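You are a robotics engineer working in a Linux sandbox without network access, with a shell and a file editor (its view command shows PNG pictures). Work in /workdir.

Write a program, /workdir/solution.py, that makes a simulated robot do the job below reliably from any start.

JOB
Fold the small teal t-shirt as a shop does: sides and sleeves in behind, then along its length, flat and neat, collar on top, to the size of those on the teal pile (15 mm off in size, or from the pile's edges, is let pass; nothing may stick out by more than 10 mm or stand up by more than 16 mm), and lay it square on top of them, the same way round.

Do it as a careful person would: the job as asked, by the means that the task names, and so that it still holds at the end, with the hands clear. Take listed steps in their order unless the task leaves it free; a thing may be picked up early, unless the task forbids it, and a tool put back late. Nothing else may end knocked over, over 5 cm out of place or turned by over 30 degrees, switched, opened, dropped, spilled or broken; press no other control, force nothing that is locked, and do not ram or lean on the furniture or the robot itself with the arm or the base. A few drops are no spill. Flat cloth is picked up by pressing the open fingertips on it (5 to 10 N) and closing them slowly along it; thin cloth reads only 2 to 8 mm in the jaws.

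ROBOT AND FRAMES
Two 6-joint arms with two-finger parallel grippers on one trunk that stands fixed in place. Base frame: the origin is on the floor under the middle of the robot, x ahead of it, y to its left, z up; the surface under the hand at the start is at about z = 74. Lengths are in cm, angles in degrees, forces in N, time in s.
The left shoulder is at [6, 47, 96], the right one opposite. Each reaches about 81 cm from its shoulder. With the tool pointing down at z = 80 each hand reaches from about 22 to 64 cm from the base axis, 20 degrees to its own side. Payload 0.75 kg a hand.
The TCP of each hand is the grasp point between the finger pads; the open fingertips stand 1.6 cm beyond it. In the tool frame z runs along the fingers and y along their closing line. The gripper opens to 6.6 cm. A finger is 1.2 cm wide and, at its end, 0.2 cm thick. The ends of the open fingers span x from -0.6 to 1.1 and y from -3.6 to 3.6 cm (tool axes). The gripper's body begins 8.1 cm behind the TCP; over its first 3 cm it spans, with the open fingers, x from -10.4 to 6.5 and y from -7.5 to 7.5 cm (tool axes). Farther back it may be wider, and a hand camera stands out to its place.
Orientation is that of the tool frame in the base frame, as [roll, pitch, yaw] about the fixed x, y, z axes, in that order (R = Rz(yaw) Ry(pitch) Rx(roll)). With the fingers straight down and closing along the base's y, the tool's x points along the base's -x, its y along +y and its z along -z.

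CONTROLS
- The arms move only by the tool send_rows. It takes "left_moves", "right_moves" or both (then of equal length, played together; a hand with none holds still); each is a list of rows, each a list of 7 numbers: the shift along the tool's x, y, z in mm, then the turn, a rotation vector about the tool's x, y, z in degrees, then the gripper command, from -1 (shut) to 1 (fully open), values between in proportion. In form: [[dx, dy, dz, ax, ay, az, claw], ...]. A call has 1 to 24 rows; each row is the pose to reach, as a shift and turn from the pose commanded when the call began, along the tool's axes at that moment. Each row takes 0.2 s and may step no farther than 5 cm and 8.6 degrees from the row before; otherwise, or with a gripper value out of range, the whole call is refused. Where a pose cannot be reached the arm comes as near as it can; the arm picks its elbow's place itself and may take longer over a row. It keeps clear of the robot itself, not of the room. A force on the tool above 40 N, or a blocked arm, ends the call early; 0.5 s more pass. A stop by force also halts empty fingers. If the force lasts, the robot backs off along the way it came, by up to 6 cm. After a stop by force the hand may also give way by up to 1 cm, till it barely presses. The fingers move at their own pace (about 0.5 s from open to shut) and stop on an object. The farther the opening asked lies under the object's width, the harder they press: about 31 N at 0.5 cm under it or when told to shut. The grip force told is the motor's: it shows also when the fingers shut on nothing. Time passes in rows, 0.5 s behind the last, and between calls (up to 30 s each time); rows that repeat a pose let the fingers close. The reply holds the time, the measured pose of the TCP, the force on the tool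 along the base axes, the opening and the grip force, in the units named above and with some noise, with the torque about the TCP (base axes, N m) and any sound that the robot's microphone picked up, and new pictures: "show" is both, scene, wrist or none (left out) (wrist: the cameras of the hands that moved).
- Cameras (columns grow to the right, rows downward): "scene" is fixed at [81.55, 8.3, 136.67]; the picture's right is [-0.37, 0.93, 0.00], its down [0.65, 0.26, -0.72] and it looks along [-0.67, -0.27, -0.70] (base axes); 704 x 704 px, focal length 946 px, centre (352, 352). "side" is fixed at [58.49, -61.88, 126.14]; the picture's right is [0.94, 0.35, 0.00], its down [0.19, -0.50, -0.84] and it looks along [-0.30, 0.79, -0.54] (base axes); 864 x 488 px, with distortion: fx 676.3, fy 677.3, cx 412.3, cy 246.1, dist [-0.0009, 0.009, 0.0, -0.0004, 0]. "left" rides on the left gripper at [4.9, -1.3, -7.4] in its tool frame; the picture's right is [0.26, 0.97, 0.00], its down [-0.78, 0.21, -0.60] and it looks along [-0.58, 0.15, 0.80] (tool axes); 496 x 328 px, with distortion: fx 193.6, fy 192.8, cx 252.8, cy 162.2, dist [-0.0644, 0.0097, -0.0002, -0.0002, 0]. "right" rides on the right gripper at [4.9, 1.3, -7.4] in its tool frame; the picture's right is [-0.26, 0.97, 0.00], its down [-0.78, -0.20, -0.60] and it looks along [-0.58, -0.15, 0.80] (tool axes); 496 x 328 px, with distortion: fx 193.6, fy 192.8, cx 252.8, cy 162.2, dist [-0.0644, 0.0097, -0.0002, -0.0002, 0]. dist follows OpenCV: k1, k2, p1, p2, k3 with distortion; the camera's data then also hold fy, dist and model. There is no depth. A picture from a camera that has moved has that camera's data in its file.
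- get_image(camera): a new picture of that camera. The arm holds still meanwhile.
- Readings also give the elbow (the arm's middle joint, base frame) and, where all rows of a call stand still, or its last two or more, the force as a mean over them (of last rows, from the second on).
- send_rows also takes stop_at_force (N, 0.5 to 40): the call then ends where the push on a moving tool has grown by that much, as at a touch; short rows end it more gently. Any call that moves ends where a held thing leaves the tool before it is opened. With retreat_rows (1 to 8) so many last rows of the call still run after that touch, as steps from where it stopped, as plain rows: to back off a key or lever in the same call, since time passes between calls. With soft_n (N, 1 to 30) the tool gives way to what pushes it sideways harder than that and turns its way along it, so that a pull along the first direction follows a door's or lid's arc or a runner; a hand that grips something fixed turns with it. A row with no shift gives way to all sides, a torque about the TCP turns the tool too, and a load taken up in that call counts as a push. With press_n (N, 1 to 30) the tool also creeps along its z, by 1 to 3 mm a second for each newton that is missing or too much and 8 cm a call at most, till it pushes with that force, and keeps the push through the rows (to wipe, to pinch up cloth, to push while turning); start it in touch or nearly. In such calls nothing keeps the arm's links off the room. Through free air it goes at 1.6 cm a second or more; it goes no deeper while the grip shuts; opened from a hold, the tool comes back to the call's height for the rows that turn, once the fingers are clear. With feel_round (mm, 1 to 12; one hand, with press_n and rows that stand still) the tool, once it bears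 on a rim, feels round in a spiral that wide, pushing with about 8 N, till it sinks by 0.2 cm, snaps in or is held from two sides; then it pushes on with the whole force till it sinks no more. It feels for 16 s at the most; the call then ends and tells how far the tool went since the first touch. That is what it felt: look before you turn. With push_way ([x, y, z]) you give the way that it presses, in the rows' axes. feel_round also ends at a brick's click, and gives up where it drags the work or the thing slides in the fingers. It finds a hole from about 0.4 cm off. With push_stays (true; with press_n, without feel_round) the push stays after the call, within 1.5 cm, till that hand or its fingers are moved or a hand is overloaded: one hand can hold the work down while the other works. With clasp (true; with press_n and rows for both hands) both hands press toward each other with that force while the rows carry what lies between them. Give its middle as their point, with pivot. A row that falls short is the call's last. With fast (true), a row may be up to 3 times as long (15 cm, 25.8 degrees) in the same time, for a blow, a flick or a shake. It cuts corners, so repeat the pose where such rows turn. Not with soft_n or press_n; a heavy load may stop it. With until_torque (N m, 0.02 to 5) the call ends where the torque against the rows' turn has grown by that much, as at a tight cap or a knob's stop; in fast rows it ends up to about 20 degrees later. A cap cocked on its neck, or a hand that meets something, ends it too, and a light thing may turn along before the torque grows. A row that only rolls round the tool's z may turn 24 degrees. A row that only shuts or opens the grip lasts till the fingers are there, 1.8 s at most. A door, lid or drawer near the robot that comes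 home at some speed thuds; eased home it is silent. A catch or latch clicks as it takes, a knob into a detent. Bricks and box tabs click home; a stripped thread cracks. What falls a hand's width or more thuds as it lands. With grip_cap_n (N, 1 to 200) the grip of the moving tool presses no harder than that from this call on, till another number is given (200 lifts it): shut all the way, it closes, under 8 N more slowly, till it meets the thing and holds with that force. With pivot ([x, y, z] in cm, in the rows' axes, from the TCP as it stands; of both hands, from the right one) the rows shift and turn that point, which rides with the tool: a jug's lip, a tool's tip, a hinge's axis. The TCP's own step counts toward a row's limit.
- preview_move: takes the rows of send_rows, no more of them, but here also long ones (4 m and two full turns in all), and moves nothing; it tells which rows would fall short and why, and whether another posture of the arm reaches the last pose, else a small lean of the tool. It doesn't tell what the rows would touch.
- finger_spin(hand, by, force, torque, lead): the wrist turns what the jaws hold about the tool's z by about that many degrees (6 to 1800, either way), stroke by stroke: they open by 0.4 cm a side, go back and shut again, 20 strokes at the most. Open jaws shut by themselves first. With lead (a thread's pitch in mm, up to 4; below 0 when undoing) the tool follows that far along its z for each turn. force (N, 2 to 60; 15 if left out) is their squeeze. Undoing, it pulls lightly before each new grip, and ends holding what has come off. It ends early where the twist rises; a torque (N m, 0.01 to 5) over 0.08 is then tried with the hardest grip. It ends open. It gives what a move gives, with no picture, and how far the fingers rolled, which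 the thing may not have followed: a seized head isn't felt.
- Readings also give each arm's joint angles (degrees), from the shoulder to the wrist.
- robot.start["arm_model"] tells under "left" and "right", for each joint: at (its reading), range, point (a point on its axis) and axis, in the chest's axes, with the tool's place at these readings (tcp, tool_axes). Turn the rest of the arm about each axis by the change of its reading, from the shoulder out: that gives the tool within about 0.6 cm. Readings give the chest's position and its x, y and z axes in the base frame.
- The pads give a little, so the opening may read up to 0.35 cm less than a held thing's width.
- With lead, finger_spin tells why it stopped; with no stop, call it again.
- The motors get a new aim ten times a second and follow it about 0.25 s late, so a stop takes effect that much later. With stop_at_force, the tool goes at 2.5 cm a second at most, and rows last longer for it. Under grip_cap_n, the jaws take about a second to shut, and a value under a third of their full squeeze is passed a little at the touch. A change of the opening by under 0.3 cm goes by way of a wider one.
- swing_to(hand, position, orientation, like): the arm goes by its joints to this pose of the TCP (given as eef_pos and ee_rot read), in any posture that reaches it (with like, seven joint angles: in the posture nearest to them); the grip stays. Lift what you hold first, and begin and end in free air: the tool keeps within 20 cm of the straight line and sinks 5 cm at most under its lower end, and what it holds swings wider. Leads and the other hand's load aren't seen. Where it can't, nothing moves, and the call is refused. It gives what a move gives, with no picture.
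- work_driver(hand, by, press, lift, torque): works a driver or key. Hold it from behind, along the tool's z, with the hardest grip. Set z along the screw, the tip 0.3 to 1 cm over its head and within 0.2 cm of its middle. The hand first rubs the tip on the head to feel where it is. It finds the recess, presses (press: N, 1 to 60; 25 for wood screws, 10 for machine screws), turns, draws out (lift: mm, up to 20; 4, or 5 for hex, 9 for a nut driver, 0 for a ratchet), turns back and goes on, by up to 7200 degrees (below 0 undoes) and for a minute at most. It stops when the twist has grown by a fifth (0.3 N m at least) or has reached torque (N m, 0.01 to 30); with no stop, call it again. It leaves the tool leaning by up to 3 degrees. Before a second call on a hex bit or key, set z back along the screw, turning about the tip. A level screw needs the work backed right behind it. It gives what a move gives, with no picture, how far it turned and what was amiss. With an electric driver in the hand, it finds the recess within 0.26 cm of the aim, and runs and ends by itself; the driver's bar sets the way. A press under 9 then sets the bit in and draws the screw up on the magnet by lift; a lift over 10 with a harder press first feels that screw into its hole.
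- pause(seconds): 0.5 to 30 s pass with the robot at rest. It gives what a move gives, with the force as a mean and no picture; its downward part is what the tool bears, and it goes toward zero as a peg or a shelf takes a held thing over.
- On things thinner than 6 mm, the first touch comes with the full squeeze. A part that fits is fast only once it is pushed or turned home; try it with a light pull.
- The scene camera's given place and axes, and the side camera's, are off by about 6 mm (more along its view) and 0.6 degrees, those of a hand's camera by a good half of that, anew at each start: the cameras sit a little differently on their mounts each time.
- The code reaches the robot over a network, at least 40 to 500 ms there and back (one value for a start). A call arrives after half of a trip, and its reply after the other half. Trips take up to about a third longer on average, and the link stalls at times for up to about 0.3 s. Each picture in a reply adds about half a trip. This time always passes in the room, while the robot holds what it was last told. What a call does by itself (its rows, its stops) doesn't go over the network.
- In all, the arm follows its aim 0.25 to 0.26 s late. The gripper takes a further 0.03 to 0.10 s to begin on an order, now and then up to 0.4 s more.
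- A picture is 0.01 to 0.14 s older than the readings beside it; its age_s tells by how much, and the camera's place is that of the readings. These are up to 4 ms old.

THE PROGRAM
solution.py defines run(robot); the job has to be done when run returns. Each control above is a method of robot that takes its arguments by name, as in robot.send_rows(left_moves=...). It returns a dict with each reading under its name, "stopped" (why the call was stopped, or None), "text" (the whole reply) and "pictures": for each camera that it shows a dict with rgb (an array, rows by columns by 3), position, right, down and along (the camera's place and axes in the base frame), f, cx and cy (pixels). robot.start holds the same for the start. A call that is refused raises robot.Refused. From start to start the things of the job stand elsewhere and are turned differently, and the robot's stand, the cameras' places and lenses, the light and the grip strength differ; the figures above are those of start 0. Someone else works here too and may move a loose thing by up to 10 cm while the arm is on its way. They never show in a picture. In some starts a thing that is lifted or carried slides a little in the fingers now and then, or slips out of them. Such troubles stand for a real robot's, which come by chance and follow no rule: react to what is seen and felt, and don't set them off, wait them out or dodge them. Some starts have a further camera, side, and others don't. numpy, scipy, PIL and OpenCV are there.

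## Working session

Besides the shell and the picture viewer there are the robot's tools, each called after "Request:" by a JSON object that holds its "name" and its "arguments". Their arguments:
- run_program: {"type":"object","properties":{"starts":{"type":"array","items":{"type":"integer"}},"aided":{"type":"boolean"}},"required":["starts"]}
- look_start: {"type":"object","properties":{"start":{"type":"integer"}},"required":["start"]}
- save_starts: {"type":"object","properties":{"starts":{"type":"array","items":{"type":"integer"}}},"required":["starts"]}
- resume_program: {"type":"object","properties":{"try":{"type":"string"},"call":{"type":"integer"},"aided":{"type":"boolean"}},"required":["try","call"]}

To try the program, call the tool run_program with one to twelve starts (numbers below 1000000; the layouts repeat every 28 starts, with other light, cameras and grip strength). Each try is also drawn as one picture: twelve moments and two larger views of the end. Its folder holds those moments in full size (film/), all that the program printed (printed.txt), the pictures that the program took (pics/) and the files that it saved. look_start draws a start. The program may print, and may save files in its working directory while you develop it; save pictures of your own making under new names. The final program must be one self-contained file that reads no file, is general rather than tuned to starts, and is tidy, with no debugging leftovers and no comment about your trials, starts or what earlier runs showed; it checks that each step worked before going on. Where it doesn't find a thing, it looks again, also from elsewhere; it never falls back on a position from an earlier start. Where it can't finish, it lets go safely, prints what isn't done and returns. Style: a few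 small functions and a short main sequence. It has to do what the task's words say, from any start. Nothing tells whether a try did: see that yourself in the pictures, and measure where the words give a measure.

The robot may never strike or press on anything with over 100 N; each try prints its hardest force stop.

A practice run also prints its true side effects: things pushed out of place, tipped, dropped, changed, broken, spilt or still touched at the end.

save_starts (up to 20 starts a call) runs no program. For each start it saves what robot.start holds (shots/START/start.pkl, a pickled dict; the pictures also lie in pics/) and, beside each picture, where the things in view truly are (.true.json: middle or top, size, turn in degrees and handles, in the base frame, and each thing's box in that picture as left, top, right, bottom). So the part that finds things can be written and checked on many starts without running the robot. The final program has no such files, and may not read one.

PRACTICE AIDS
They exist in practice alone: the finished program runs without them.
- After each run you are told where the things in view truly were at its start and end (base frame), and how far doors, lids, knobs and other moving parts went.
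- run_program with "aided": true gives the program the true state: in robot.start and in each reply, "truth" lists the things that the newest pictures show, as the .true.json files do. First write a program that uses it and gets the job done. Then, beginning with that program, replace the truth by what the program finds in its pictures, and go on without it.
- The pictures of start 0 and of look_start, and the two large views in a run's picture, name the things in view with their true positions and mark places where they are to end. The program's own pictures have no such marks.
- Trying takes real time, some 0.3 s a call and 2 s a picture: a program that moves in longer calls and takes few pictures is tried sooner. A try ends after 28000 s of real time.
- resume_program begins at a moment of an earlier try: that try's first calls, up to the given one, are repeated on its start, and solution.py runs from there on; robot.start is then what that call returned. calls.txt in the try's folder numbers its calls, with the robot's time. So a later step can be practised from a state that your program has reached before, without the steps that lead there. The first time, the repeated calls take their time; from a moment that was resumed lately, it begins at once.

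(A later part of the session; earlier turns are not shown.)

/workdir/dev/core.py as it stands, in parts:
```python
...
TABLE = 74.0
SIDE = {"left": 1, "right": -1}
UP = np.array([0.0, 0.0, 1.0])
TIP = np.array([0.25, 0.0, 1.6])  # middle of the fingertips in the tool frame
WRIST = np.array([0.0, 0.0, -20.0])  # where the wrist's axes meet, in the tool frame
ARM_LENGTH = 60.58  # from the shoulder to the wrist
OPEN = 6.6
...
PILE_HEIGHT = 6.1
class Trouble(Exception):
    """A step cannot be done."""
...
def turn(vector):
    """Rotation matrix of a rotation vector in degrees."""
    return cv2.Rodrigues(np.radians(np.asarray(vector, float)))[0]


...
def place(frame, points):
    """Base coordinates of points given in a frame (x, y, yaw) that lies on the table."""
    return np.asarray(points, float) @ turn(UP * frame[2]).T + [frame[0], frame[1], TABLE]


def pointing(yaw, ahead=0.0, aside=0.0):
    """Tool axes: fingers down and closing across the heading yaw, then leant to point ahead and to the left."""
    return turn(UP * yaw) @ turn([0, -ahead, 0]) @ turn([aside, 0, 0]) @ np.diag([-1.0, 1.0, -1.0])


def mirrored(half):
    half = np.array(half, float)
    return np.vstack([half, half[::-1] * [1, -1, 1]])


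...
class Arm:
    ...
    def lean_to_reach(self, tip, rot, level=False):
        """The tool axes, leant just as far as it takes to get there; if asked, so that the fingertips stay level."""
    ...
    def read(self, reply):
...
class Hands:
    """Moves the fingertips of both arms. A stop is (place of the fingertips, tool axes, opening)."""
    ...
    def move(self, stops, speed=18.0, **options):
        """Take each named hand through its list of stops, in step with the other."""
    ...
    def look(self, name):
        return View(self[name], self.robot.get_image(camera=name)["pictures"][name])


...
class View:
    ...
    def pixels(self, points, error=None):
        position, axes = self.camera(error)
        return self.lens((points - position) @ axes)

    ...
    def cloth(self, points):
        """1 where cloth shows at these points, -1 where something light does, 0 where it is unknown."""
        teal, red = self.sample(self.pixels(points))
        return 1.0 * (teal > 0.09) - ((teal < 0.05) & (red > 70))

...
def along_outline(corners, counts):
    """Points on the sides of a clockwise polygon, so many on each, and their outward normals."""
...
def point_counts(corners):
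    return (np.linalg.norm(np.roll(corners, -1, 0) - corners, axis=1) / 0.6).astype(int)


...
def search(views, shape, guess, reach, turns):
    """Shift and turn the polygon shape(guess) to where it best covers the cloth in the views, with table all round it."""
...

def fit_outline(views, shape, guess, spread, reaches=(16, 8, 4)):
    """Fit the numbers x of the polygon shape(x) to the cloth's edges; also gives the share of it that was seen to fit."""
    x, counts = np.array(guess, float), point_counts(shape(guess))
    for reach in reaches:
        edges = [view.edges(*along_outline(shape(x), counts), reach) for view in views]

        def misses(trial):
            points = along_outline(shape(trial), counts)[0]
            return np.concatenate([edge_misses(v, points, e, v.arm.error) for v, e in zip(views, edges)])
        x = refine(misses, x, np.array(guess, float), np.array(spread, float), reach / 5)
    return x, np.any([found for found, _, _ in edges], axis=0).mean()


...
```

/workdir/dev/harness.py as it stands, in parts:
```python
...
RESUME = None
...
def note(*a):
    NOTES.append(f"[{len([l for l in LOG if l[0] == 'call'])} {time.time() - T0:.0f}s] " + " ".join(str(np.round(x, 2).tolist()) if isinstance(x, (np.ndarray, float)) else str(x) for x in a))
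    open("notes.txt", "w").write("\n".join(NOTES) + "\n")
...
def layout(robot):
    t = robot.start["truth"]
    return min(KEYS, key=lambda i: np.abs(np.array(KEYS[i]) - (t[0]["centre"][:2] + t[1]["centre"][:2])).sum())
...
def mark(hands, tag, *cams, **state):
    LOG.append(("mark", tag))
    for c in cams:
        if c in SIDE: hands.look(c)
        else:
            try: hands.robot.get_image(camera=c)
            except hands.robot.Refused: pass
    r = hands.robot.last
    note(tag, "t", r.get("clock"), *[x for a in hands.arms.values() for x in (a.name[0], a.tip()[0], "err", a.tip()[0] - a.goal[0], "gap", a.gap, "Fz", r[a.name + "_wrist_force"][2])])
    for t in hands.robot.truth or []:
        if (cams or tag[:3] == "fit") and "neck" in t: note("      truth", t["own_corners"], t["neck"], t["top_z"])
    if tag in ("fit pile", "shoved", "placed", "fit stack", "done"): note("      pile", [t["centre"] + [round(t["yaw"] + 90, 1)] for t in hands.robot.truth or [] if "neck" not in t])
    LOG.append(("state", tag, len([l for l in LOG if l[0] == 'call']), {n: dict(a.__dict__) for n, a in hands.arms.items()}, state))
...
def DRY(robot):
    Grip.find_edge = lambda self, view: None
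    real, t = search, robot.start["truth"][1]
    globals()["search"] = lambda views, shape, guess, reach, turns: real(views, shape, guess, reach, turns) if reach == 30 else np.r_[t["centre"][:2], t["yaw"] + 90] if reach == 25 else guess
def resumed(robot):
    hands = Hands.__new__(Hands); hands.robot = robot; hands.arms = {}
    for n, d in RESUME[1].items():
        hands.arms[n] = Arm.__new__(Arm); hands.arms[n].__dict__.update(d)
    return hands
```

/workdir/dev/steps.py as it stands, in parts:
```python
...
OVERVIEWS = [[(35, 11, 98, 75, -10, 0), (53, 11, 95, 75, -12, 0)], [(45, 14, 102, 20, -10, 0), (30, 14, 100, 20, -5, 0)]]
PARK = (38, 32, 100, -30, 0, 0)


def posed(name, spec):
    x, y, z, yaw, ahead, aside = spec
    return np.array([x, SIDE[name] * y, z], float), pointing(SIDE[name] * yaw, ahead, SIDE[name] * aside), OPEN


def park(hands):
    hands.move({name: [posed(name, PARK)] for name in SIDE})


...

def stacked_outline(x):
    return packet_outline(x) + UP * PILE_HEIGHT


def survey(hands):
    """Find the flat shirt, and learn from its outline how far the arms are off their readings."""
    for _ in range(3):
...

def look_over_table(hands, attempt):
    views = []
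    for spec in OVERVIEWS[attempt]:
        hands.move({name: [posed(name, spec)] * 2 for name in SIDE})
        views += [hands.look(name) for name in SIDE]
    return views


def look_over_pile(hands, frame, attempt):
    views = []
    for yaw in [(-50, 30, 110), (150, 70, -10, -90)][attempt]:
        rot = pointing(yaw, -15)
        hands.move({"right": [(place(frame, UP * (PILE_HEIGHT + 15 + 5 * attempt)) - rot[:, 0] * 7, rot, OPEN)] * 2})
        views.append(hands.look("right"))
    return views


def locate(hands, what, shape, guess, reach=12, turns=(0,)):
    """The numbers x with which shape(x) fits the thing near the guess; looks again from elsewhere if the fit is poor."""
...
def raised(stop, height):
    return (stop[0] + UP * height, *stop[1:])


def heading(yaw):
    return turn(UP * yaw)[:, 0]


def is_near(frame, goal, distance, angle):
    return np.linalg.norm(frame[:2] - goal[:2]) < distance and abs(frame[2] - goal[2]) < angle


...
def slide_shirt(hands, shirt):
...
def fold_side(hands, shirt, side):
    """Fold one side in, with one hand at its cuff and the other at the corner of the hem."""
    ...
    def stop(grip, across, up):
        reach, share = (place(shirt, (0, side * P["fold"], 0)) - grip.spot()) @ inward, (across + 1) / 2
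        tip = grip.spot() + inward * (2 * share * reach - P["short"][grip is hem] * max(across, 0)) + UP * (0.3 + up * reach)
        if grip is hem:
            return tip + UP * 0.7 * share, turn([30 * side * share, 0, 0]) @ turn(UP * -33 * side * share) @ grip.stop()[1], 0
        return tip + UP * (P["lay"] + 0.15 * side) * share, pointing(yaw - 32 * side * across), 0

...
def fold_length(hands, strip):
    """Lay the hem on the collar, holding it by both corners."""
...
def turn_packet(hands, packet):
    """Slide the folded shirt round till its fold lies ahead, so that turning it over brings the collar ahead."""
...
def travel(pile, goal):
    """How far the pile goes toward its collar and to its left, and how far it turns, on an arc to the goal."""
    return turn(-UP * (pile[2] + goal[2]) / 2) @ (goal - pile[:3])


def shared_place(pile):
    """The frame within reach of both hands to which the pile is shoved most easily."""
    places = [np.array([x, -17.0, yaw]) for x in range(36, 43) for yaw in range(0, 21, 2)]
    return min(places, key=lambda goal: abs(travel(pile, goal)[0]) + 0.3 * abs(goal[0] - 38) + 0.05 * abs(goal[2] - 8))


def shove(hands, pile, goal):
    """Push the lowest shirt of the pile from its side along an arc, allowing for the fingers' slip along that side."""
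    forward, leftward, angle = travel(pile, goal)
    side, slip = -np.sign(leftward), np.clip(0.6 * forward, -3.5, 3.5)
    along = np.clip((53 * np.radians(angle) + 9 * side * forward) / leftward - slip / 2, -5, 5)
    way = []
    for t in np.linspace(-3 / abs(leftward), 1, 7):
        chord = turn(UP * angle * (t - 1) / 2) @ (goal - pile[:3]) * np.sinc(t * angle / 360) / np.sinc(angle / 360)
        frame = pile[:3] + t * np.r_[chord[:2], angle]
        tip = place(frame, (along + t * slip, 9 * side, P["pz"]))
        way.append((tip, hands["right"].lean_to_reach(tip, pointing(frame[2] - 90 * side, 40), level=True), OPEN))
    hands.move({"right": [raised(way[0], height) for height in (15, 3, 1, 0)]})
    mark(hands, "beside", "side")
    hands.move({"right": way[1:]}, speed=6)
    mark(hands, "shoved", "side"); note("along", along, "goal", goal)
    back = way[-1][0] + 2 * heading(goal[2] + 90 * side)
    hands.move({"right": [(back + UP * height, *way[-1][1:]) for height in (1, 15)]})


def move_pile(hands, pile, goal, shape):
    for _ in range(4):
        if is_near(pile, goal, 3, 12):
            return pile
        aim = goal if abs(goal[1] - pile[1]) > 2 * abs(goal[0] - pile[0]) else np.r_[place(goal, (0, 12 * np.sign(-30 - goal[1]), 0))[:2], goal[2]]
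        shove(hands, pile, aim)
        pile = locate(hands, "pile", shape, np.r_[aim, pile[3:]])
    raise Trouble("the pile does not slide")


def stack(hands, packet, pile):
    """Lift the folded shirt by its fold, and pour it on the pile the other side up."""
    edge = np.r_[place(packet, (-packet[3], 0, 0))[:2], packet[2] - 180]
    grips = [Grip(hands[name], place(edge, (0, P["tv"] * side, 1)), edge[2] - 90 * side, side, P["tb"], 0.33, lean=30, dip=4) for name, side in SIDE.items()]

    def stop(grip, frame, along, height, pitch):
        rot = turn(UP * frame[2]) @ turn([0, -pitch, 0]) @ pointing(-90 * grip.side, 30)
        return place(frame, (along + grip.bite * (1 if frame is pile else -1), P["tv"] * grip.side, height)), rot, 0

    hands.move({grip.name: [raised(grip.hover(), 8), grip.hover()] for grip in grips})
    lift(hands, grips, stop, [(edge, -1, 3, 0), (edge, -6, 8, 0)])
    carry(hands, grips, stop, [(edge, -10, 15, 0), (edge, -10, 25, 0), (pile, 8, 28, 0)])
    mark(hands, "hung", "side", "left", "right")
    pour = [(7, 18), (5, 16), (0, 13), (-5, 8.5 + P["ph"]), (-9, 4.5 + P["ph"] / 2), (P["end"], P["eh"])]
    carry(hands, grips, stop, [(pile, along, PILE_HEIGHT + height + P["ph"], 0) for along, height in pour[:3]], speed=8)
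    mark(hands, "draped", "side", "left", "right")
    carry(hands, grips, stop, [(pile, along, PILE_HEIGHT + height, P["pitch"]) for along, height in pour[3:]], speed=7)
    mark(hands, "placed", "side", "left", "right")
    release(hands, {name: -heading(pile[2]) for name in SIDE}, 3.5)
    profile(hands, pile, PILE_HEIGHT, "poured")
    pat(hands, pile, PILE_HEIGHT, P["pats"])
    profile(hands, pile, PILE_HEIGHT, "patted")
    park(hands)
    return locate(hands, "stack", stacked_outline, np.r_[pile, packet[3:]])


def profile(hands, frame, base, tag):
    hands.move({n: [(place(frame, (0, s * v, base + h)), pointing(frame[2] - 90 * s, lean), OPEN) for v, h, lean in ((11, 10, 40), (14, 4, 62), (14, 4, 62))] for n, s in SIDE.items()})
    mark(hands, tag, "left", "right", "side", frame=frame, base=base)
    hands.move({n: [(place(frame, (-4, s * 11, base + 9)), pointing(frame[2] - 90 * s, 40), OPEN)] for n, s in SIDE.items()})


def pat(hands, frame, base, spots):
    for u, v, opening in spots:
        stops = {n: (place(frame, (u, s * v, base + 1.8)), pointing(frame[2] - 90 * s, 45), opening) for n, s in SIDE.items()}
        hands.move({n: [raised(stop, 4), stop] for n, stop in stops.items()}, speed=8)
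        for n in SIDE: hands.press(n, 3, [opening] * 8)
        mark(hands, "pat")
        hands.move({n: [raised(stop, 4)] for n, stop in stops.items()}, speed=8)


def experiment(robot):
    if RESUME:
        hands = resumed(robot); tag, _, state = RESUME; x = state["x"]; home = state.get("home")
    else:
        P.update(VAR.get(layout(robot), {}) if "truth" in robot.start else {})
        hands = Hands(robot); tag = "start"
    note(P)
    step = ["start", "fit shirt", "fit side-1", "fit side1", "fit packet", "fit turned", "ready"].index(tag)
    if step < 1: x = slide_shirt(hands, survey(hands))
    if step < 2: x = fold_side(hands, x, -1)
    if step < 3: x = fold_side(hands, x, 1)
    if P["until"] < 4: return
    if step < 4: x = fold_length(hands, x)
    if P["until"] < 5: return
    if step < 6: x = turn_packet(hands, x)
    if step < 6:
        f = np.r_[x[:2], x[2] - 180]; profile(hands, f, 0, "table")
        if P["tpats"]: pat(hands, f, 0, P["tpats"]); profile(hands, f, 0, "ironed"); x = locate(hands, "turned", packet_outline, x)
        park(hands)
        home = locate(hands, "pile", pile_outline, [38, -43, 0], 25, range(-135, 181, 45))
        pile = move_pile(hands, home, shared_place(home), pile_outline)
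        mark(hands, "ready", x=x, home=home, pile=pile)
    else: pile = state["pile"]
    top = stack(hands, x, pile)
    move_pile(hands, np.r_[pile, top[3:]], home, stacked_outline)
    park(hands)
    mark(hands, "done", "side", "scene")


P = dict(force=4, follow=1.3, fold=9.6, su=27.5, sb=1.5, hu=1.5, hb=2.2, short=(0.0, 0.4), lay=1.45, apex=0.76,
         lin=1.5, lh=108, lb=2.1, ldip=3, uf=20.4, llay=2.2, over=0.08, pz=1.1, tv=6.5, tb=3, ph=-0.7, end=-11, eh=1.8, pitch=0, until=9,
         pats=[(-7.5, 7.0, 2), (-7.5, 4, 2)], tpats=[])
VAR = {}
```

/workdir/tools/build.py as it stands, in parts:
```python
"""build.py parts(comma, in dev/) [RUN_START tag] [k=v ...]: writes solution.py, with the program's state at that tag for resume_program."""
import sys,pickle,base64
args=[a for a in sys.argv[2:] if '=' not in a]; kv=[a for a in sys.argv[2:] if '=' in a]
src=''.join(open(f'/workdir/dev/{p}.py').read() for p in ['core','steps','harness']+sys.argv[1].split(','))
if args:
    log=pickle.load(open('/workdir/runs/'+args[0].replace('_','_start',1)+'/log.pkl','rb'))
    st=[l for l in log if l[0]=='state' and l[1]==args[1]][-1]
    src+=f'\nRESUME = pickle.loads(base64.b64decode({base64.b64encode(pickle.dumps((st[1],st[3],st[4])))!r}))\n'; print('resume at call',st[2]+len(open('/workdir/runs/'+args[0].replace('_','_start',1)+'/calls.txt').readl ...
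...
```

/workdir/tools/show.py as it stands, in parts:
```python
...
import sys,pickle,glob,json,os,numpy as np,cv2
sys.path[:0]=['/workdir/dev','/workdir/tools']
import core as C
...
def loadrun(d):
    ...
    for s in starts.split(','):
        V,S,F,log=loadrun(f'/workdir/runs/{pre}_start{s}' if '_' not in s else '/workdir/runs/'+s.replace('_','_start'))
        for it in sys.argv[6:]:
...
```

View /tmp/b.png

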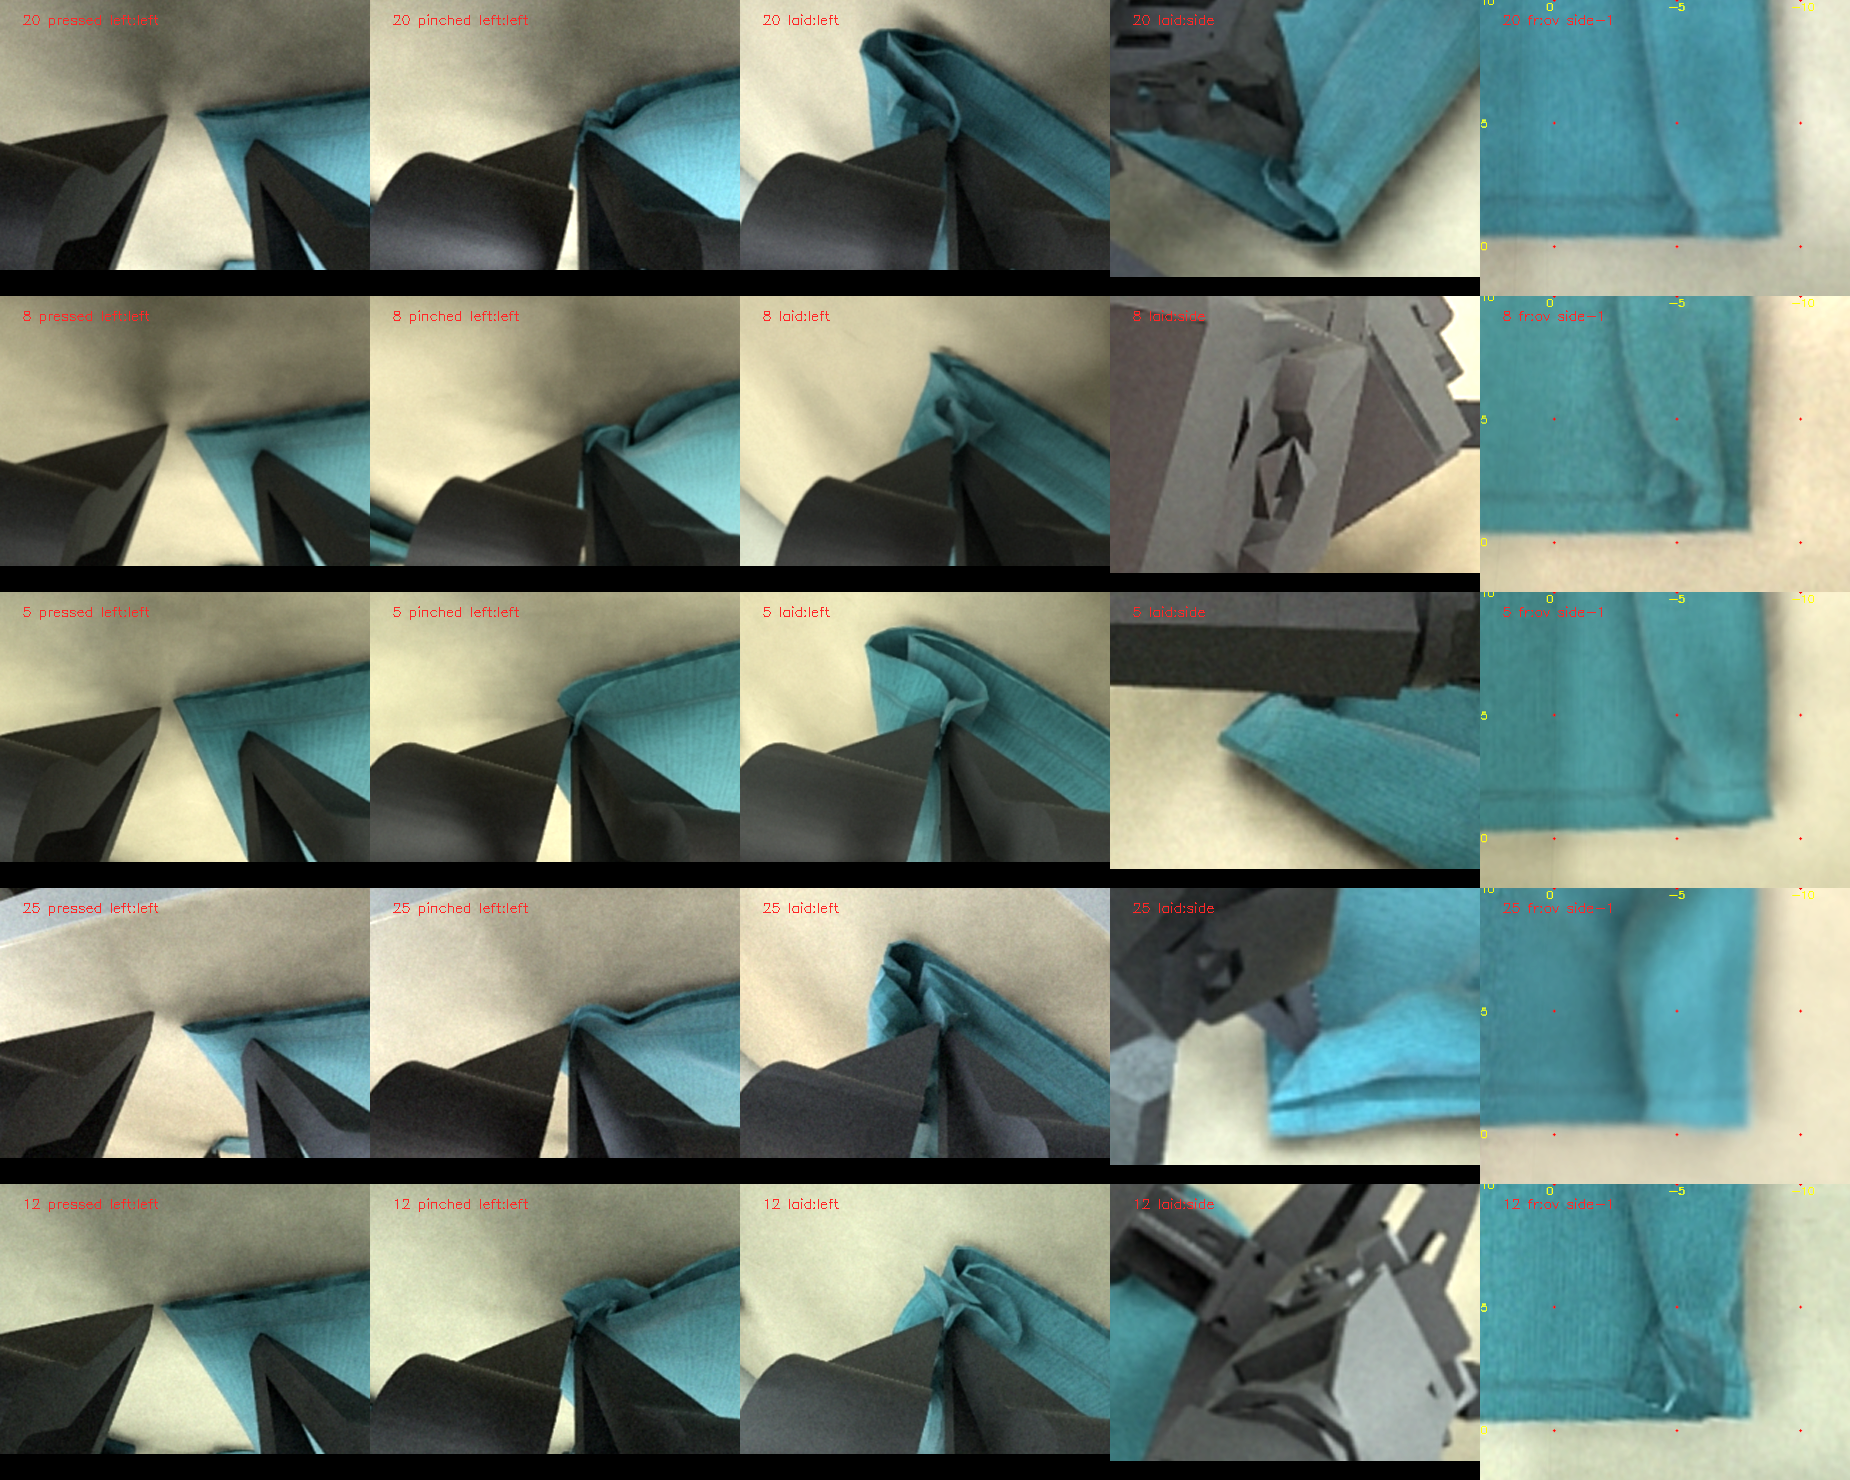

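```bash
cd /workdir && grep -n "look_down(" runs/017_start8/solution.py; for d in runs/017_* runs/018_*; do echo $d $(grep -h "fit pile \[\|fit stack \[" $d/notes.txt | sed 's/guess.*//;s/.*\] \[//;s/np.float64//g'); done; grep -h "edge shift" runs/018_*/notes.txt | awk '{printf "%s ", $NF}'
```

```text
runs/017_start0 (0.55), (0.54), (0.79), (0.82), (0.34), (0.35), (0.55), (0.58)] (0.89)] (0.48)] (0.61)] (0.55)] (0.67)]
runs/017_start11
runs/017_start15
runs/017_start16 (0.58), (0.38), (0.28), (0.81), (0.58), (0.29), (0.24), (0.58)] (0.91)] (0.47)] (0.67)] (0.53)] (0.66)]
runs/017_start20 (0.31), (0.28), (0.76), (0.76), (0.25), (0.41), (0.52), (0.52)] (0.9)] (0.6)] (0.68)]
runs/017_start22 (0.46), (0.44), (0.38), (0.79), (0.38), (0.4), (0.35), (0.57)] (0.89)] (0.59)] (0.74)] (0.54)] (0.71)]
runs/017_start23 (0.52), (0.29), (0.43), (0.75), (0.76), (0.42), (0.3), (0.52)] (0.92)] (0.56)] (0.8)] (0.57)] (0.8)]
runs/017_start25 (0.53), (0.47), (0.46), (0.75), (0.75), (0.55), (0.42), (0.58)] (0.89)] (0.55)] (0.79)] (0.62)]
runs/017_start27 (0.55), (0.35), (0.34), (0.88), (0.87), (0.27), (0.33), (0.55)] (0.85)] (0.4)] (0.67)] (0.6)] (0.66)]
runs/017_start4 (0.32), (0.33), (0.7), (0.69), (0.42), (0.42), (0.54), (0.54)] (0.87)] (0.66)] (0.67)]
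runs/017_start5 (0.35), (0.28), (0.7), (0.81), (0.34), (0.37), (0.66), (0.66)] (0.91)] (0.57)] (0.72)] (0.53)] (0.7)]
runs/017_start8 (0.33), (0.28), (0.75), (0.75), (0.41), (0.41), (0.53), (0.54)] (0.88)] (0.58)] (0.88)] (0.66)]
runs/018_start0 0.55, 0.54, 0.8, 0.82, 0.34, 0.33, 0.54, 0.59]
runs/018_start11 0.18, 0.3, 0.58, 0.64, 0.22, 0.4, 0.53, 0.51] 0.36] 0.45]
runs/018_start12 0.58, 0.37, 0.21, 0.82, 0.82, 0.34, 0.28, 0.59] 0.86] 0.49] 0.68] 0.48] 0.7]
runs/018_start15 0.55, 0.55, 0.85, 0.85, 0.34, 0.31, 0.56, 0.58] 0.89] 0.66] 0.67]
runs/018_start20 0.32, 0.31, 0.77, 0.77, 0.27, 0.31, 0.53, 0.55] 0.9] 0.66] 0.63]
runs/018_start22 0.54, 0.41, 0.38, 0.84, 0.37, 0.34, 0.35, 0.49] 0.89] 0.52] 0.67] 0.48] 0.66]
runs/018_start23 0.53, 0.27, 0.42, 0.75, 0.77, 0.39, 0.32, 0.51] 0.9] 0.52]
runs/018_start25 0.56, 0.49, 0.49, 0.8, 0.79, 0.56, 0.45, 0.58] 0.88] 0.38] 0.65] 0.49] 0.64]
runs/018_start27 0.57, 0.36, 0.36, 0.89, 0.88, 0.31, 0.32, 0.52] 0.88] 0.58] 0.77] 0.43] 0.61] 0.55] 0.67] 0.53] 0.7] 0.49] 0.72]
runs/018_start4 0.32, 0.32, 0.7, 0.69, 0.42, 0.42, 0.55, 0.55] 0.88] 0.58] 0.76] 0.52] 0.71]
runs/018_start5 0.35, 0.3, 0.75, 0.81, 0.35, 0.38, 0.67, 0.66] 0.9] 0.58] 0.71] 0.59] 0.72]
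runs/018_start8 0.32, 0.31, 0.74, 0.74, 0.42, 0.42, 0.54, 0.54] 0.9] 0.64] 0.65]
0.05 -0.05 -0.2 -0.05 -0.5 -0.3 -0.2 -0.2 -0.25 -0.3 -0.75 -0.25 0.15 -0.25 -0.2 -0.2 -0.4 -0.35 -0.95 -0.55 0.5 0.1 -0.35 -0.15 -0.5 -0.45 -0.4 -0.25 -0.25 -0.25 -0.2 -0.05 -0.35 -0.2 -0.4 -0.0 0.15 -0.25 -0.25 -0.25 -0.05 -1.45 -0.3 -0.1 -0.15 -0.25 -0.2 -0.0 -0.35 -0.65 -0.65 -0.65 0.35 -0.05 -0.4 -0.5 -0.4 -0.6 -0.1 -0.35 0.15 -0.1 -0.2 -0.0 -0.6 -0.15 0.05 -0.05 -0.2 -0.25 -0.15 -0.2 -0.6 -0.2 -0.75 -0.5 -0.2 -0.35 -0.25 -0.2 -0.2 -0.15 -1.0 -0.1 -0.15 -0.4 -0.2 -0.1 -0.25 -0.45 -0.4 -0.1 
```

```bash
cd /workdir && cat > tools/views.py <<'E'
"""views.py out cols RUN_START,... tag: raw hand views under a tag, with the fitted outline"""
import sys,numpy as np,cv2
sys.path[:0]=['/workdir/dev','/workdir/tools']
import core as C
from show import loadrun
ims=[]; cols=int(sys.argv[2])
for s in sys.argv[3].split(','):
    V,S,F,log=loadrun('/workdir/runs/'+s.replace('_','_start'))
    for tag in sys.argv[4:]:
        o=S.get('fit'+tag[2:],[0,0,0,{}])[3].get('outline')
        for v in V.get(tag,[])[:cols]:
            im=np.ascontiguousarray(v.picture['rgb']).copy()
            if o is not None:
                for p in v.pixels(C.along_outline(o,C.point_counts(o)//2+1)[0]): cv2.circle(im,tuple(int(a) for a in p),1,(255,0,255),-1)
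            cv2.putText(im,s+' '+tag,(5,320),0,0.5,(255,60,60),1); ims.append(im)
        ims+=[ims[0]*0]*(-len(ims)%cols)
cv2.imwrite(sys.argv[1],np.vstack([np.hstack(ims[i:i+cols]) for i in range(0,len(ims),cols)])[...,::-1])
E
python3 tools/views.py /tmp/a.png 3 018_11,018_5 'ov pile' 'ov stack'; cat tools/pile1.py | head -40; ls dev/old
```

```text
import sys,pickle,glob,numpy as np,cv2
sys.path[:0]=['/workdir/dev','/workdir/tools']
import core as C
from show import loadrun
np.set_printoptions(precision=2,suppress=True,linewidth=200)
def shape(x):
    L,w0,w1,sh,tip,neck,z=x[3:]
    return C.place(x,C.mirrored([(-L,w0-1,z),(-L+1,w0,z),(sh,w1,z),(L-1.3,5.6,z),(L,tip,z),(neck,2.2,z)]))
D=[]
for r in sorted(glob.glob('runs/008*')+glob.glob('runs/010*')):
    try: V,S,F,log=loadrun(r)
    except Exception: continue
    if 'ov pile' not in V: continue
    n=S['ov pile'][1]; calls=[l for l in log if l[0]=='call']
    T=[c[3]['truth'] for c in calls[n:n+6] if c[3].get('truth')][-1]
    P=[t for t in T if 'neck' not in t]
    t=max(P,key=lambda t:t['centre'][2]); f=np.r_[t['centre'][:2],t['yaw']+90]
    x,share=C.fit_outline(V['ov pile'],shape,np.r_[f,9.5,8.2,8.5,7,4.5,8.7,5.3],[3,3,5]+[1]*7,(16,8,4,3))
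    print(r,len(V['ov pile']),C.turn(-C.UP*f[2])@(x[:3]-f),x[3:],round(share,2)); D.append((r,f,V['ov pile']))
pickle.dump(D,open('tmp/pileviews.pkl','wb'))
core.py
e1.py
e10.py
e11.py
e2.py
e3.py
e4.py
e5.py
e6.py
e7.py
e8.py
e9.py
harness.py
lib0.py
side.py
steps.py
```

View /tmp/a.png

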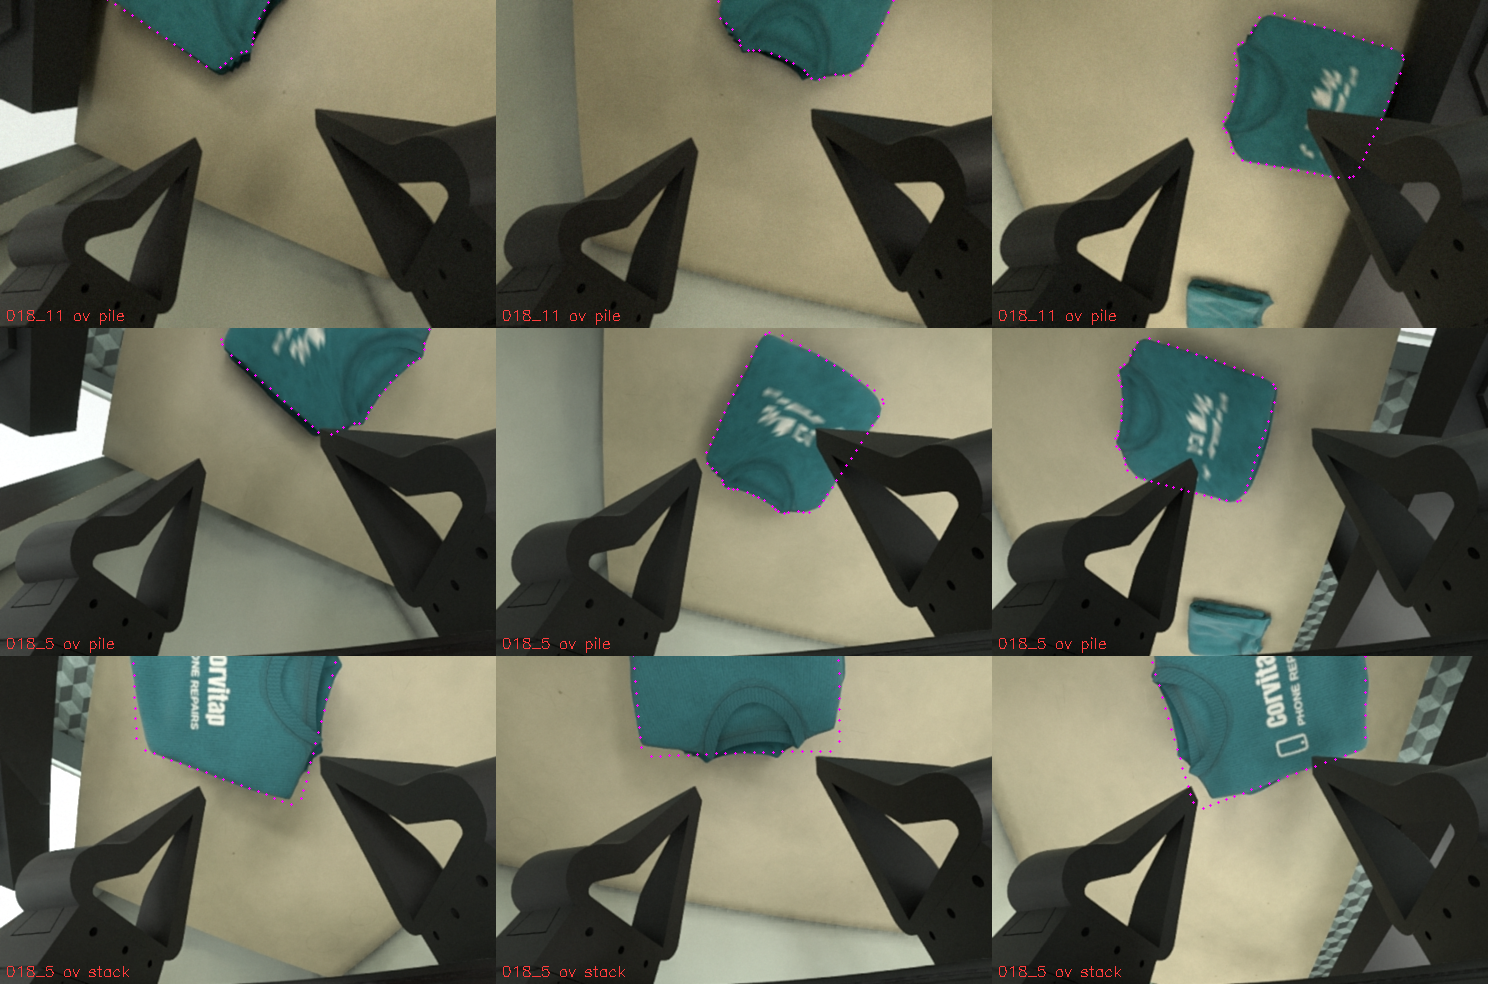

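```bash
cd /workdir && cat > tools/stackfit.py <<'E'
import sys,numpy as np
sys.path[:0]=['/workdir/dev','/workdir/tools']
import core as C
from show import loadrun
np.set_printoptions(precision=1,suppress=True,linewidth=200,floatmode='fixed')
def shape(x):
    L,w0,w1=x[3:]
    return C.place(x,C.mirrored([(-L,w0,7),(L-2.1,w1,7.7),(L-1.2,6.4,7.7),(L,5,7.3),(L-1.3,2.2,7.3)]))
def extents(views,pile,z=7.0):
    s=np.arange(-14,14.01,0.1); g=np.stack(np.meshgrid(s,s,[z],indexing='ij'),-1)[:,:,0]
    seen=np.array([v.cloth(C.place(pile,g)) for v in views]); m=(seen.max(0)>0)&(seen.min(0)>=0)
    import cv2
    m=cv2.morphologyEx(m.astype(np.uint8),cv2.MORPH_OPEN,np.ones((3,3)))>0
    p=g[m]; return np.r_[-p[:,0].min()-9.95,p[:,0].max()-9.95,p[:,1].max()-9,-p[:,1].min()-9]
if __name__=='__main__':
  for s in sys.argv[2].split(','):
    try: V,S,F,log=loadrun(f'/workdir/runs/{sys.argv[1]}_start{s}' if '_' not in s else '/workdir/runs/'+s.replace('_','_start')); v=V['ov stack']
    except Exception: continue
    p=S['ready'][3]['pile'][:3]
    x,share=C.fit_outline(v,shape,np.r_[p,10,8,8.7],[5,5,10,2.5,2.5,2.5],(24,16,8,3))
    print(s,len(v),C.turn(-C.UP*p[2])@(x[:3]-p),2*x[3:],round(share,2),'beyond fold,collar,left,right',extents(v,p))
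E
python3 tools/stackfit.py x 017_8,017_23,017_25,017_4,018_20,018_15,018_8,018_5,018_25,018_22,018_4,018_12,018_27
```

```text
017_8 7 [-0.5  0.1 -1.1] [20.2 14.9 18.9] 0.95 beyond fold,collar,left,right [ 1.0 -0.6  0.1 -0.1]
017_23 7 [-0.4 -0.5 -1.4] [21.6 16.5 19.2] 0.9 beyond fold,collar,left,right [ 1.4  0.6 -0.2  1.0]
017_25 7 [-0.9 -0.3 -2.8] [21.0 14.7 19.5] 0.74 beyond fold,collar,left,right [ 1.5 -0.4 -0.5  0.8]
017_4 3 [-0.5 -0.5 -1.3] [21.1 15.0 18.9] 0.72 beyond fold,collar,left,right [ 1.2 -0.2 -0.7  0.7]
018_20 3 [-0.2  0.0 -3.8] [21.0 16.4 19.8] 0.74 beyond fold,collar,left,right [1.2 0.3 0.8 0.9]
018_15 3 [-0.9  0.0  0.6] [21.0 15.9 20.0] 0.68 beyond fold,collar,left,right [ 1.3 -0.6  0.5  0.9]
018_8 3 [-1.4  0.2 -3.4] [20.6 15.5 19.5] 0.73 beyond fold,collar,left,right [ 2.0 -1.3  0.1  0.4]
018_5 7 [-1.5  0.4 -1.9] [21.5 15.0 22.2] 0.77 beyond fold,collar,left,right [ 2.3 -1.5  1.6  1.5]
018_25 7 [-1.3 -0.7 -4.8] [21.2 16.4 18.5] 0.65 beyond fold,collar,left,right [ 2.2 -0.7  2.0  1.1]
018_22 7 [ 0.0  0.6 -1.4] [21.5 16.5 23.8] 0.77 beyond fold,collar,left,right [1.1 0.3 3.0 1.0]
018_4 7 [-0.9  0.8  1.5] [21.2 15.5 18.1] 0.72 beyond fold,collar,left,right [ 1.8 -0.6  0.6  0.9]
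018_12 7 [-0.9  0.4  1.8] [21.2 15.8 17.4] 0.71 beyond fold,collar,left,right [ 1.9 -0.4  0.2  1.2]
018_27 7 [-1.2  0.3  1.5] [20.6 17.6 21.4] 0.8 beyond fold,collar,left,right [ 1.8 -1.5  1.6  1.0]
```

```bash
cd /workdir && cp dev/steps.py dev/old/steps18.py && python3 - <<'E'
import re
s=open('dev/steps.py').read()
def sub(a,b,cnt=1):
    global s
    assert s.count(a)>=1,a
    s=s.replace(a,b)
def func(name,new):
    global s
    m=re.search(r'^def %s\(.*?(?=^\S)'%name,s[:],re.S|re.M) 
    i=s.index('def %s('%name); j=re.search(r'\n\n\n',s[i:]).start()+i
    s=s[:i]+new.strip('\n')+s[j:]
func('stacked_outline','''
def stacked_outline(x):
    """x: as for packet_outline, of the shirt on the pile."""
    return place(x, mirrored([(-x[3], x[4], 7), (x[3] - 2.1, x[5], 7.7), (x[3] - 1.2, 6.4, 7.7), (x[3], 5, 7.3),
                              (x[3] - 1.3, 2.2, 7.3)]))
''')
func('look_over_table','''
def look_over_table(hands, frame, attempt):
    views = []
    for spec in OVERVIEWS[attempt]:
        hands.move({name: [posed(name, spec)] * 2 for name in SIDE})
        views += [hands.look(name) for name in SIDE]
    return views
''')
func('look_over_pile','''
def look_over_pile(hands, frame, attempt):
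    views = []
    for ahead, aside, yaw in ((6, 0, -70), (0, -6, -10), (0, 6, 20), (-6, 0, 90)):
        rot = pointing(yaw + 30 * attempt, -12)
        camera = np.array([max(frame[0] + ahead, NEAREST), frame[1] + aside, TABLE + 30 + 2 * attempt])
        hands.move({"right": [(camera + rot @ (TIP - RIGHT_CAMERA), rot, OPEN)] * 2})
        views.append(hands.look("right"))
    return views
''')
func('locate','''
def locate(hands, what, shape, guess, look=look_over_table, reach=12, turns=(0,)):
    """The numbers x with which shape(x) fits the thing near the guess; looks again from elsewhere if the fit is poor."""
    views, x = [], np.array(guess, float)
    guess, spread = x, np.r_[5, 5, 10, np.full(len(x) - 3, 2.5)]
    mark(hands, "ov " + what)
    for attempt, least in enumerate((0.8, 0.6)):
        views += look(hands, x, attempt)
        starts = [search(views, shape, guess, reach + 8 * attempt, range(angle - 21, angle + 22, 3)) for angle in turns]
        fits = [fit_outline(views, shape, start, spread) for start in starts]
        x, share = max(fits, key=lambda fit: fit[1])
        note("fit", what, x, np.array([f[1] for f in fits]), "guess", guess[:3], "start", starts[0][:3])
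        if share > least:
            mark(hands, "fit " + what, outline=shape(x), x=x)
            return x
    raise Trouble(f"the {what} is not to be seen in its proper shape")
''')
sub('PARK = (38, 32, 100, -30, 0, 0)\n','PARK = (38, 32, 100, -30, 0, 0)\nNEAREST = 27.3  # nearer than this, a hand meets the robot\'s body\n')
sub('side * P["fold"]','side * P["fold"][grip is hem]')
sub('turn([30 * side * share, 0, 0])','turn([P["roll"] * side * share, 0, 0])')
sub('range(36, 43) for yaw in range(0, 21, 2)','range(35, 43) for yaw in range(-8, 21, 2)')
func('shove','''
def shove(hands, pile, goal):
    """Push the lowest shirt of the pile from its side along an arc, allowing for the fingers' slip along that side."""
    arm = hands["right"]
    forward, leftward, angle = travel(pile, goal)
    side, slip = -np.sign(leftward), np.clip(0.5 * forward, -3, 3)
    along = np.clip((53 * np.radians(angle) + 9 * side * forward) / leftward - slip / 2, -3.5, 3)
    along = max(along, NEAREST - place(pile, (0, 12 * side, 0))[0])
    way = []
    for t in np.linspace(-3 / abs(leftward), 1, 7):
        chord = turn(UP * angle * (t - 1) / 2) @ (goal - pile[:3]) * np.sinc(t * angle / 360) / np.sinc(angle / 360)
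        frame = pile[:3] + t * np.r_[chord[:2], angle]
        tip = place(frame, (along + t * slip, 9 * side, P["pz"]))
        way.append((tip, arm.lean_to_reach(tip, pointing(frame[2] - 90 * side, 40), level=True), OPEN))
    if not hands.move({"right": [raised(way[0], height) for height in (15, 3, 1, 0)]}):
        hands.move({"right": way[1:]}, speed=6)
    mark(hands, "shoved", "side"); note("along", along, "goal", goal)
    tip, rot = arm.tip()
    hands.move({"right": [(tip + 2 * heading(goal[2] + 90 * side) + UP * height, rot, OPEN) for height in (1, 15)]})
''')
func('move_pile','''
def move_pile(hands, pile, goal, shape, distance, angle):
    """Shove the pile till it is that near to the goal; a miss along its length takes a stroke aside and one back."""
    for _ in range(4):
        if is_near(pile, goal, distance, angle):
            return pile
        forward, leftward, _ = travel(pile, goal)
        aside = np.r_[place(goal, (0, 12 * np.sign(-30 - goal[1]), 0))[:2], goal[2]]
        aim = goal if abs(leftward) > max(2, 2 * abs(forward)) else aside
        shove(hands, pile, aim)
        pile = locate(hands, "pile", shape, np.r_[aim, pile[3:]], look_over_pile)
    raise Trouble("the pile does not slide")
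''')
sub('(pile, 8, 28, 0)','(pile, 8 + P["ps"], 28, 0)')
sub('(P["end"], P["eh"])]','(P["end"], P["eh"])]\n    pour = [(a + P["ps"], h) for a, h in pour[:-1]] + pour[-1:]')
sub('    profile(hands, pile, PILE_HEIGHT, "poured")\n','    mark(hands, "poured", "left")\n')
sub('stacked_outline, np.r_[pile, packet[3:]])','stacked_outline, np.r_[pile, 10, 8, 9], look_over_pile)')
func('pat','''
def pat(hands, frame, base, spots):
    """Press the cloth flat with both hands, at each spot (along, to either side, opening)."""
    for along, across, opening in spots:
        stops = {name: (place(frame, (along, side * across, base + 1.8)), pointing(frame[2] - 90 * side, 45), opening)
                 for name, side in SIDE.items()}
        hands.move({name: [raised(stop, 4), stop] for name, stop in stops.items()}, speed=10)
        hands.move({name: [(*hands[name].tip(), opening)] * 8 for name in SIDE}, press_n=3, push_way=[0.707, 0, 0.707])
        mark(hands, "pat")
        hands.move({name: [raised(stop, 4)] for name, stop in stops.items()}, speed=10)
        mark(hands, "patup", "left")
''')
func('experiment','''
def experiment(robot):
    if RESUME:
        hands = resumed(robot); tag, _, state = RESUME; x = state["x"]; home = state.get("home")
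    else:
        P.update(VAR.get(layout(robot), {}) if "truth" in robot.start else {})
        hands = Hands(robot); tag = "start"
    note(P)
    step = ["start", "fit shirt", "fit side-1", "fit side1", "fit packet", "fit turned", "ready"].index(tag)
    if step < 1: x = slide_shirt(hands, survey(hands))
    if step < 2: x = fold_side(hands, x, -1)
    if step < 3: x = fold_side(hands, x, 1)
    if P["until"] < 4: return
    if step < 4:
        if P["spats"]:
            hands.move({n: [(place(x, (6, s * 16, 12)), pointing(x[2] - 90 * s, 45), 3)] for n, s in SIDE.items()}); pat(hands, x, -0.8, P["spats"])
        x = fold_length(hands, x)
    if P["until"] < 5: return
    if step < 6: x = turn_packet(hands, x)
    if step < 6:
        f = np.r_[x[:2], x[2] - 180]
        if P["tpats"]: profile(hands, f, 0, "table"); pat(hands, f, 0, P["tpats"]); profile(hands, f, 0, "ironed"); x = locate(hands, "turned", packet_outline, x)
        park(hands)
        home = locate(hands, "pile", pile_outline, [38, -43, 0], look_over_pile, 22, range(-135, 181, 45))
        pile = move_pile(hands, home, shared_place(home), pile_outline, 2.5, 10)
        mark(hands, "ready", x=x, home=home, pile=pile)
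    else: pile = state["pile"]
    top = stack(hands, x, pile)
    move_pile(hands, np.r_[pile, top[3:]], home, stacked_outline, 4, 20)
    park(hands)
    mark(hands, "done", "side", "scene")
''')
i=s.index('P = dict(')
s=s[:i]+'''P = dict(force=4, follow=1.3, fold=(9.6, 8.5), roll=30, su=27.5, sb=1.5, hu=1.5, hb=1.5, short=(0.0, 0.4), lay=1.45, apex=0.76,
         lin=1.1, lh=120, lb=1.7, ldip=3, uf=20.9, llay=2.2, over=0.08, pz=1.0, tv=6.5, tb=3, ph=-0.4, ps=1.2, end=-9.6, eh=1.8, pitch=8, until=9,
         pats=[(-7.3, 7.0, 2), (-7.3, 4, 2), (4.5, 6.5, 3.5), (3, 4, 5)], tpats=[], spats=[])
VAR = {}
'''
open('dev/steps.py','w').write(s)
c=open('dev/core.py').read()
c=c.replace('def fit_outline(views, shape, guess, spread, reaches=(16, 8, 4)):','def fit_outline(views, shape, guess, spread, reaches=(24, 16, 8, 3)):')
c=c.replace('WRIST = np','RIGHT_CAMERA = np.array([4.9, 1.3, -7.4])\nWRIST = np')
open('dev/core.py','w').write(c)
h=open('dev/harness.py').read().replace('if reach == 25','if reach == 22').replace('if (cams or tag[:3] == "fit") and','if (cams or tag[:3] == "fit") and'); open('dev/harness.py','w').write(h)
E
cat > dev/v20.py <<'E'
T = [(7.3, 6.5, 2), (7.3, 4, 2), (-6, 6.3, 4)]
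S = [(3.5, 6.8, 4), (11.5, 7.2, 5)]
VAR = {11: dict(), 19: dict(hb=1.2, fold=(9.6, 8.8)), 27: dict(roll=42), 6: dict(spats=S), 23: dict(tpats=T, roll=42, hb=1.2), 8: dict(lb=1.4, hu=2.0),
       25: dict(fold=(9.6, 8.1), roll=42), 22: dict(spats=S, tpats=T, hb=1.8), 15: dict(lh=128, lin=0.9, hb=1.2, hu=1.1), 4: dict(tpats=T), 12: dict(spats=S, roll=42, lb=1.4, fold=(9.6, 8.8)), 20: dict(roll=15, fold=(9.6, 8.1), tv=7.0)}
E
python3 tools/build.py v20 && (python3 tools/dry.py 11 19 27 6 23 8 > /tmp/d1 2>&1 & python3 tools/dry.py 25 22 15 4 12 20 > /tmp/d2 2>&1; wait; cat /tmp/d1 /tmp/d2)
```

```text
11 sim time 458 [297 21s]       pile [[29.6, -37.3, 79.1 
19 sim time 459 [297 15s]       pile [[30.1, -37.5, 79.1 
27 sim time 100 [64 6s] Traceback (most recent call last if step < 2: x = fold_side(hands, x, -1) | carry(hands, [cuff, hem], stop, [(0.45, 0.42), (0.8, 0.08), (1, 0)]) | if not follow(hands, grips, stop, points, speed): | halted = hands.move(ways, speed=speed) | aims = {name: np.array([self[name].aim] + self[name].aims_for(paths[name])) for name in stops} | before, q = q, self.joints_for(tip, rot, q) | raise Trouble(f"the {self.name} arm has no posture for {tip.round()}") | sol.Trouble: the left arm has no posture for [29. -4. 75.] | 
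6 sim time 476 [308 13s]       pile [[31.0, -42.5, 79.1 
23 sim time 97 [64 7s] Traceback (most recent call last if step < 2: x = fold_side(hands, x, -1) | carry(hands, [cuff, hem], stop, [(0.45, 0.42), (0.8, 0.08), (1, 0)]) | if not follow(hands, grips, stop, points, speed): | halted = hands.move(ways, speed=speed) | aims = {name: np.array([self[name].aim] + self[name].aims_for(paths[name])) for name in stops} | before, q = q, self.joints_for(tip, rot, q) | raise Trouble(f"the {self.name} arm has no posture for {tip.round()}") | sol.Trouble: the left arm has no posture for [29. -4. 75.] | 
8 sim time 458 [297 12s]       pile [[35.0, -37.4, 79.1 
25 sim time 100 [64 10s] Traceback (most recent call las if step < 2: x = fold_side(hands, x, -1) | carry(hands, [cuff, hem], stop, [(0.45, 0.42), (0.8, 0.08), (1, 0)]) | if not follow(hands, grips, stop, points, speed): | halted = hands.move(ways, speed=speed) | aims = {name: np.array([self[name].aim] + self[name].aims_for(paths[name])) for name in stops} | before, q = q, self.joints_for(tip, rot, q) | raise Trouble(f"the {self.name} arm has no posture for {tip.round()}") | sol.Trouble: the left arm has no posture for [30. -3. 75.] | 
22 sim time 523 [338 19s]       pile [[34.7, -52.2, 79.1 
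15 sim time 465 [299 13s]       pile [[42.1, -48.8, 79.1 
4 sim time 499 [327 13s]       pile [[33.9, -37.0, 79.1 
12 sim time 97 [64 6s] Traceback (most recent call last if step < 2: x = fold_side(hands, x, -1) | carry(hands, [cuff, hem], stop, [(0.45, 0.42), (0.8, 0.08), (1, 0)]) | if not follow(hands, grips, stop, points, speed): | halted = hands.move(ways, speed=speed) | aims = {name: np.array([self[name].aim] + self[name].aims_for(paths[name])) for name in stops} | before, q = q, self.joints_for(tip, rot, q) | raise Trouble(f"the {self.name} arm has no posture for {tip.round()}") | sol.Trouble: the left arm has no posture for [29. -4. 75.] | 
20 sim time 458 [298 12s]       pile [[31.5, -41.1, 79.1 
```

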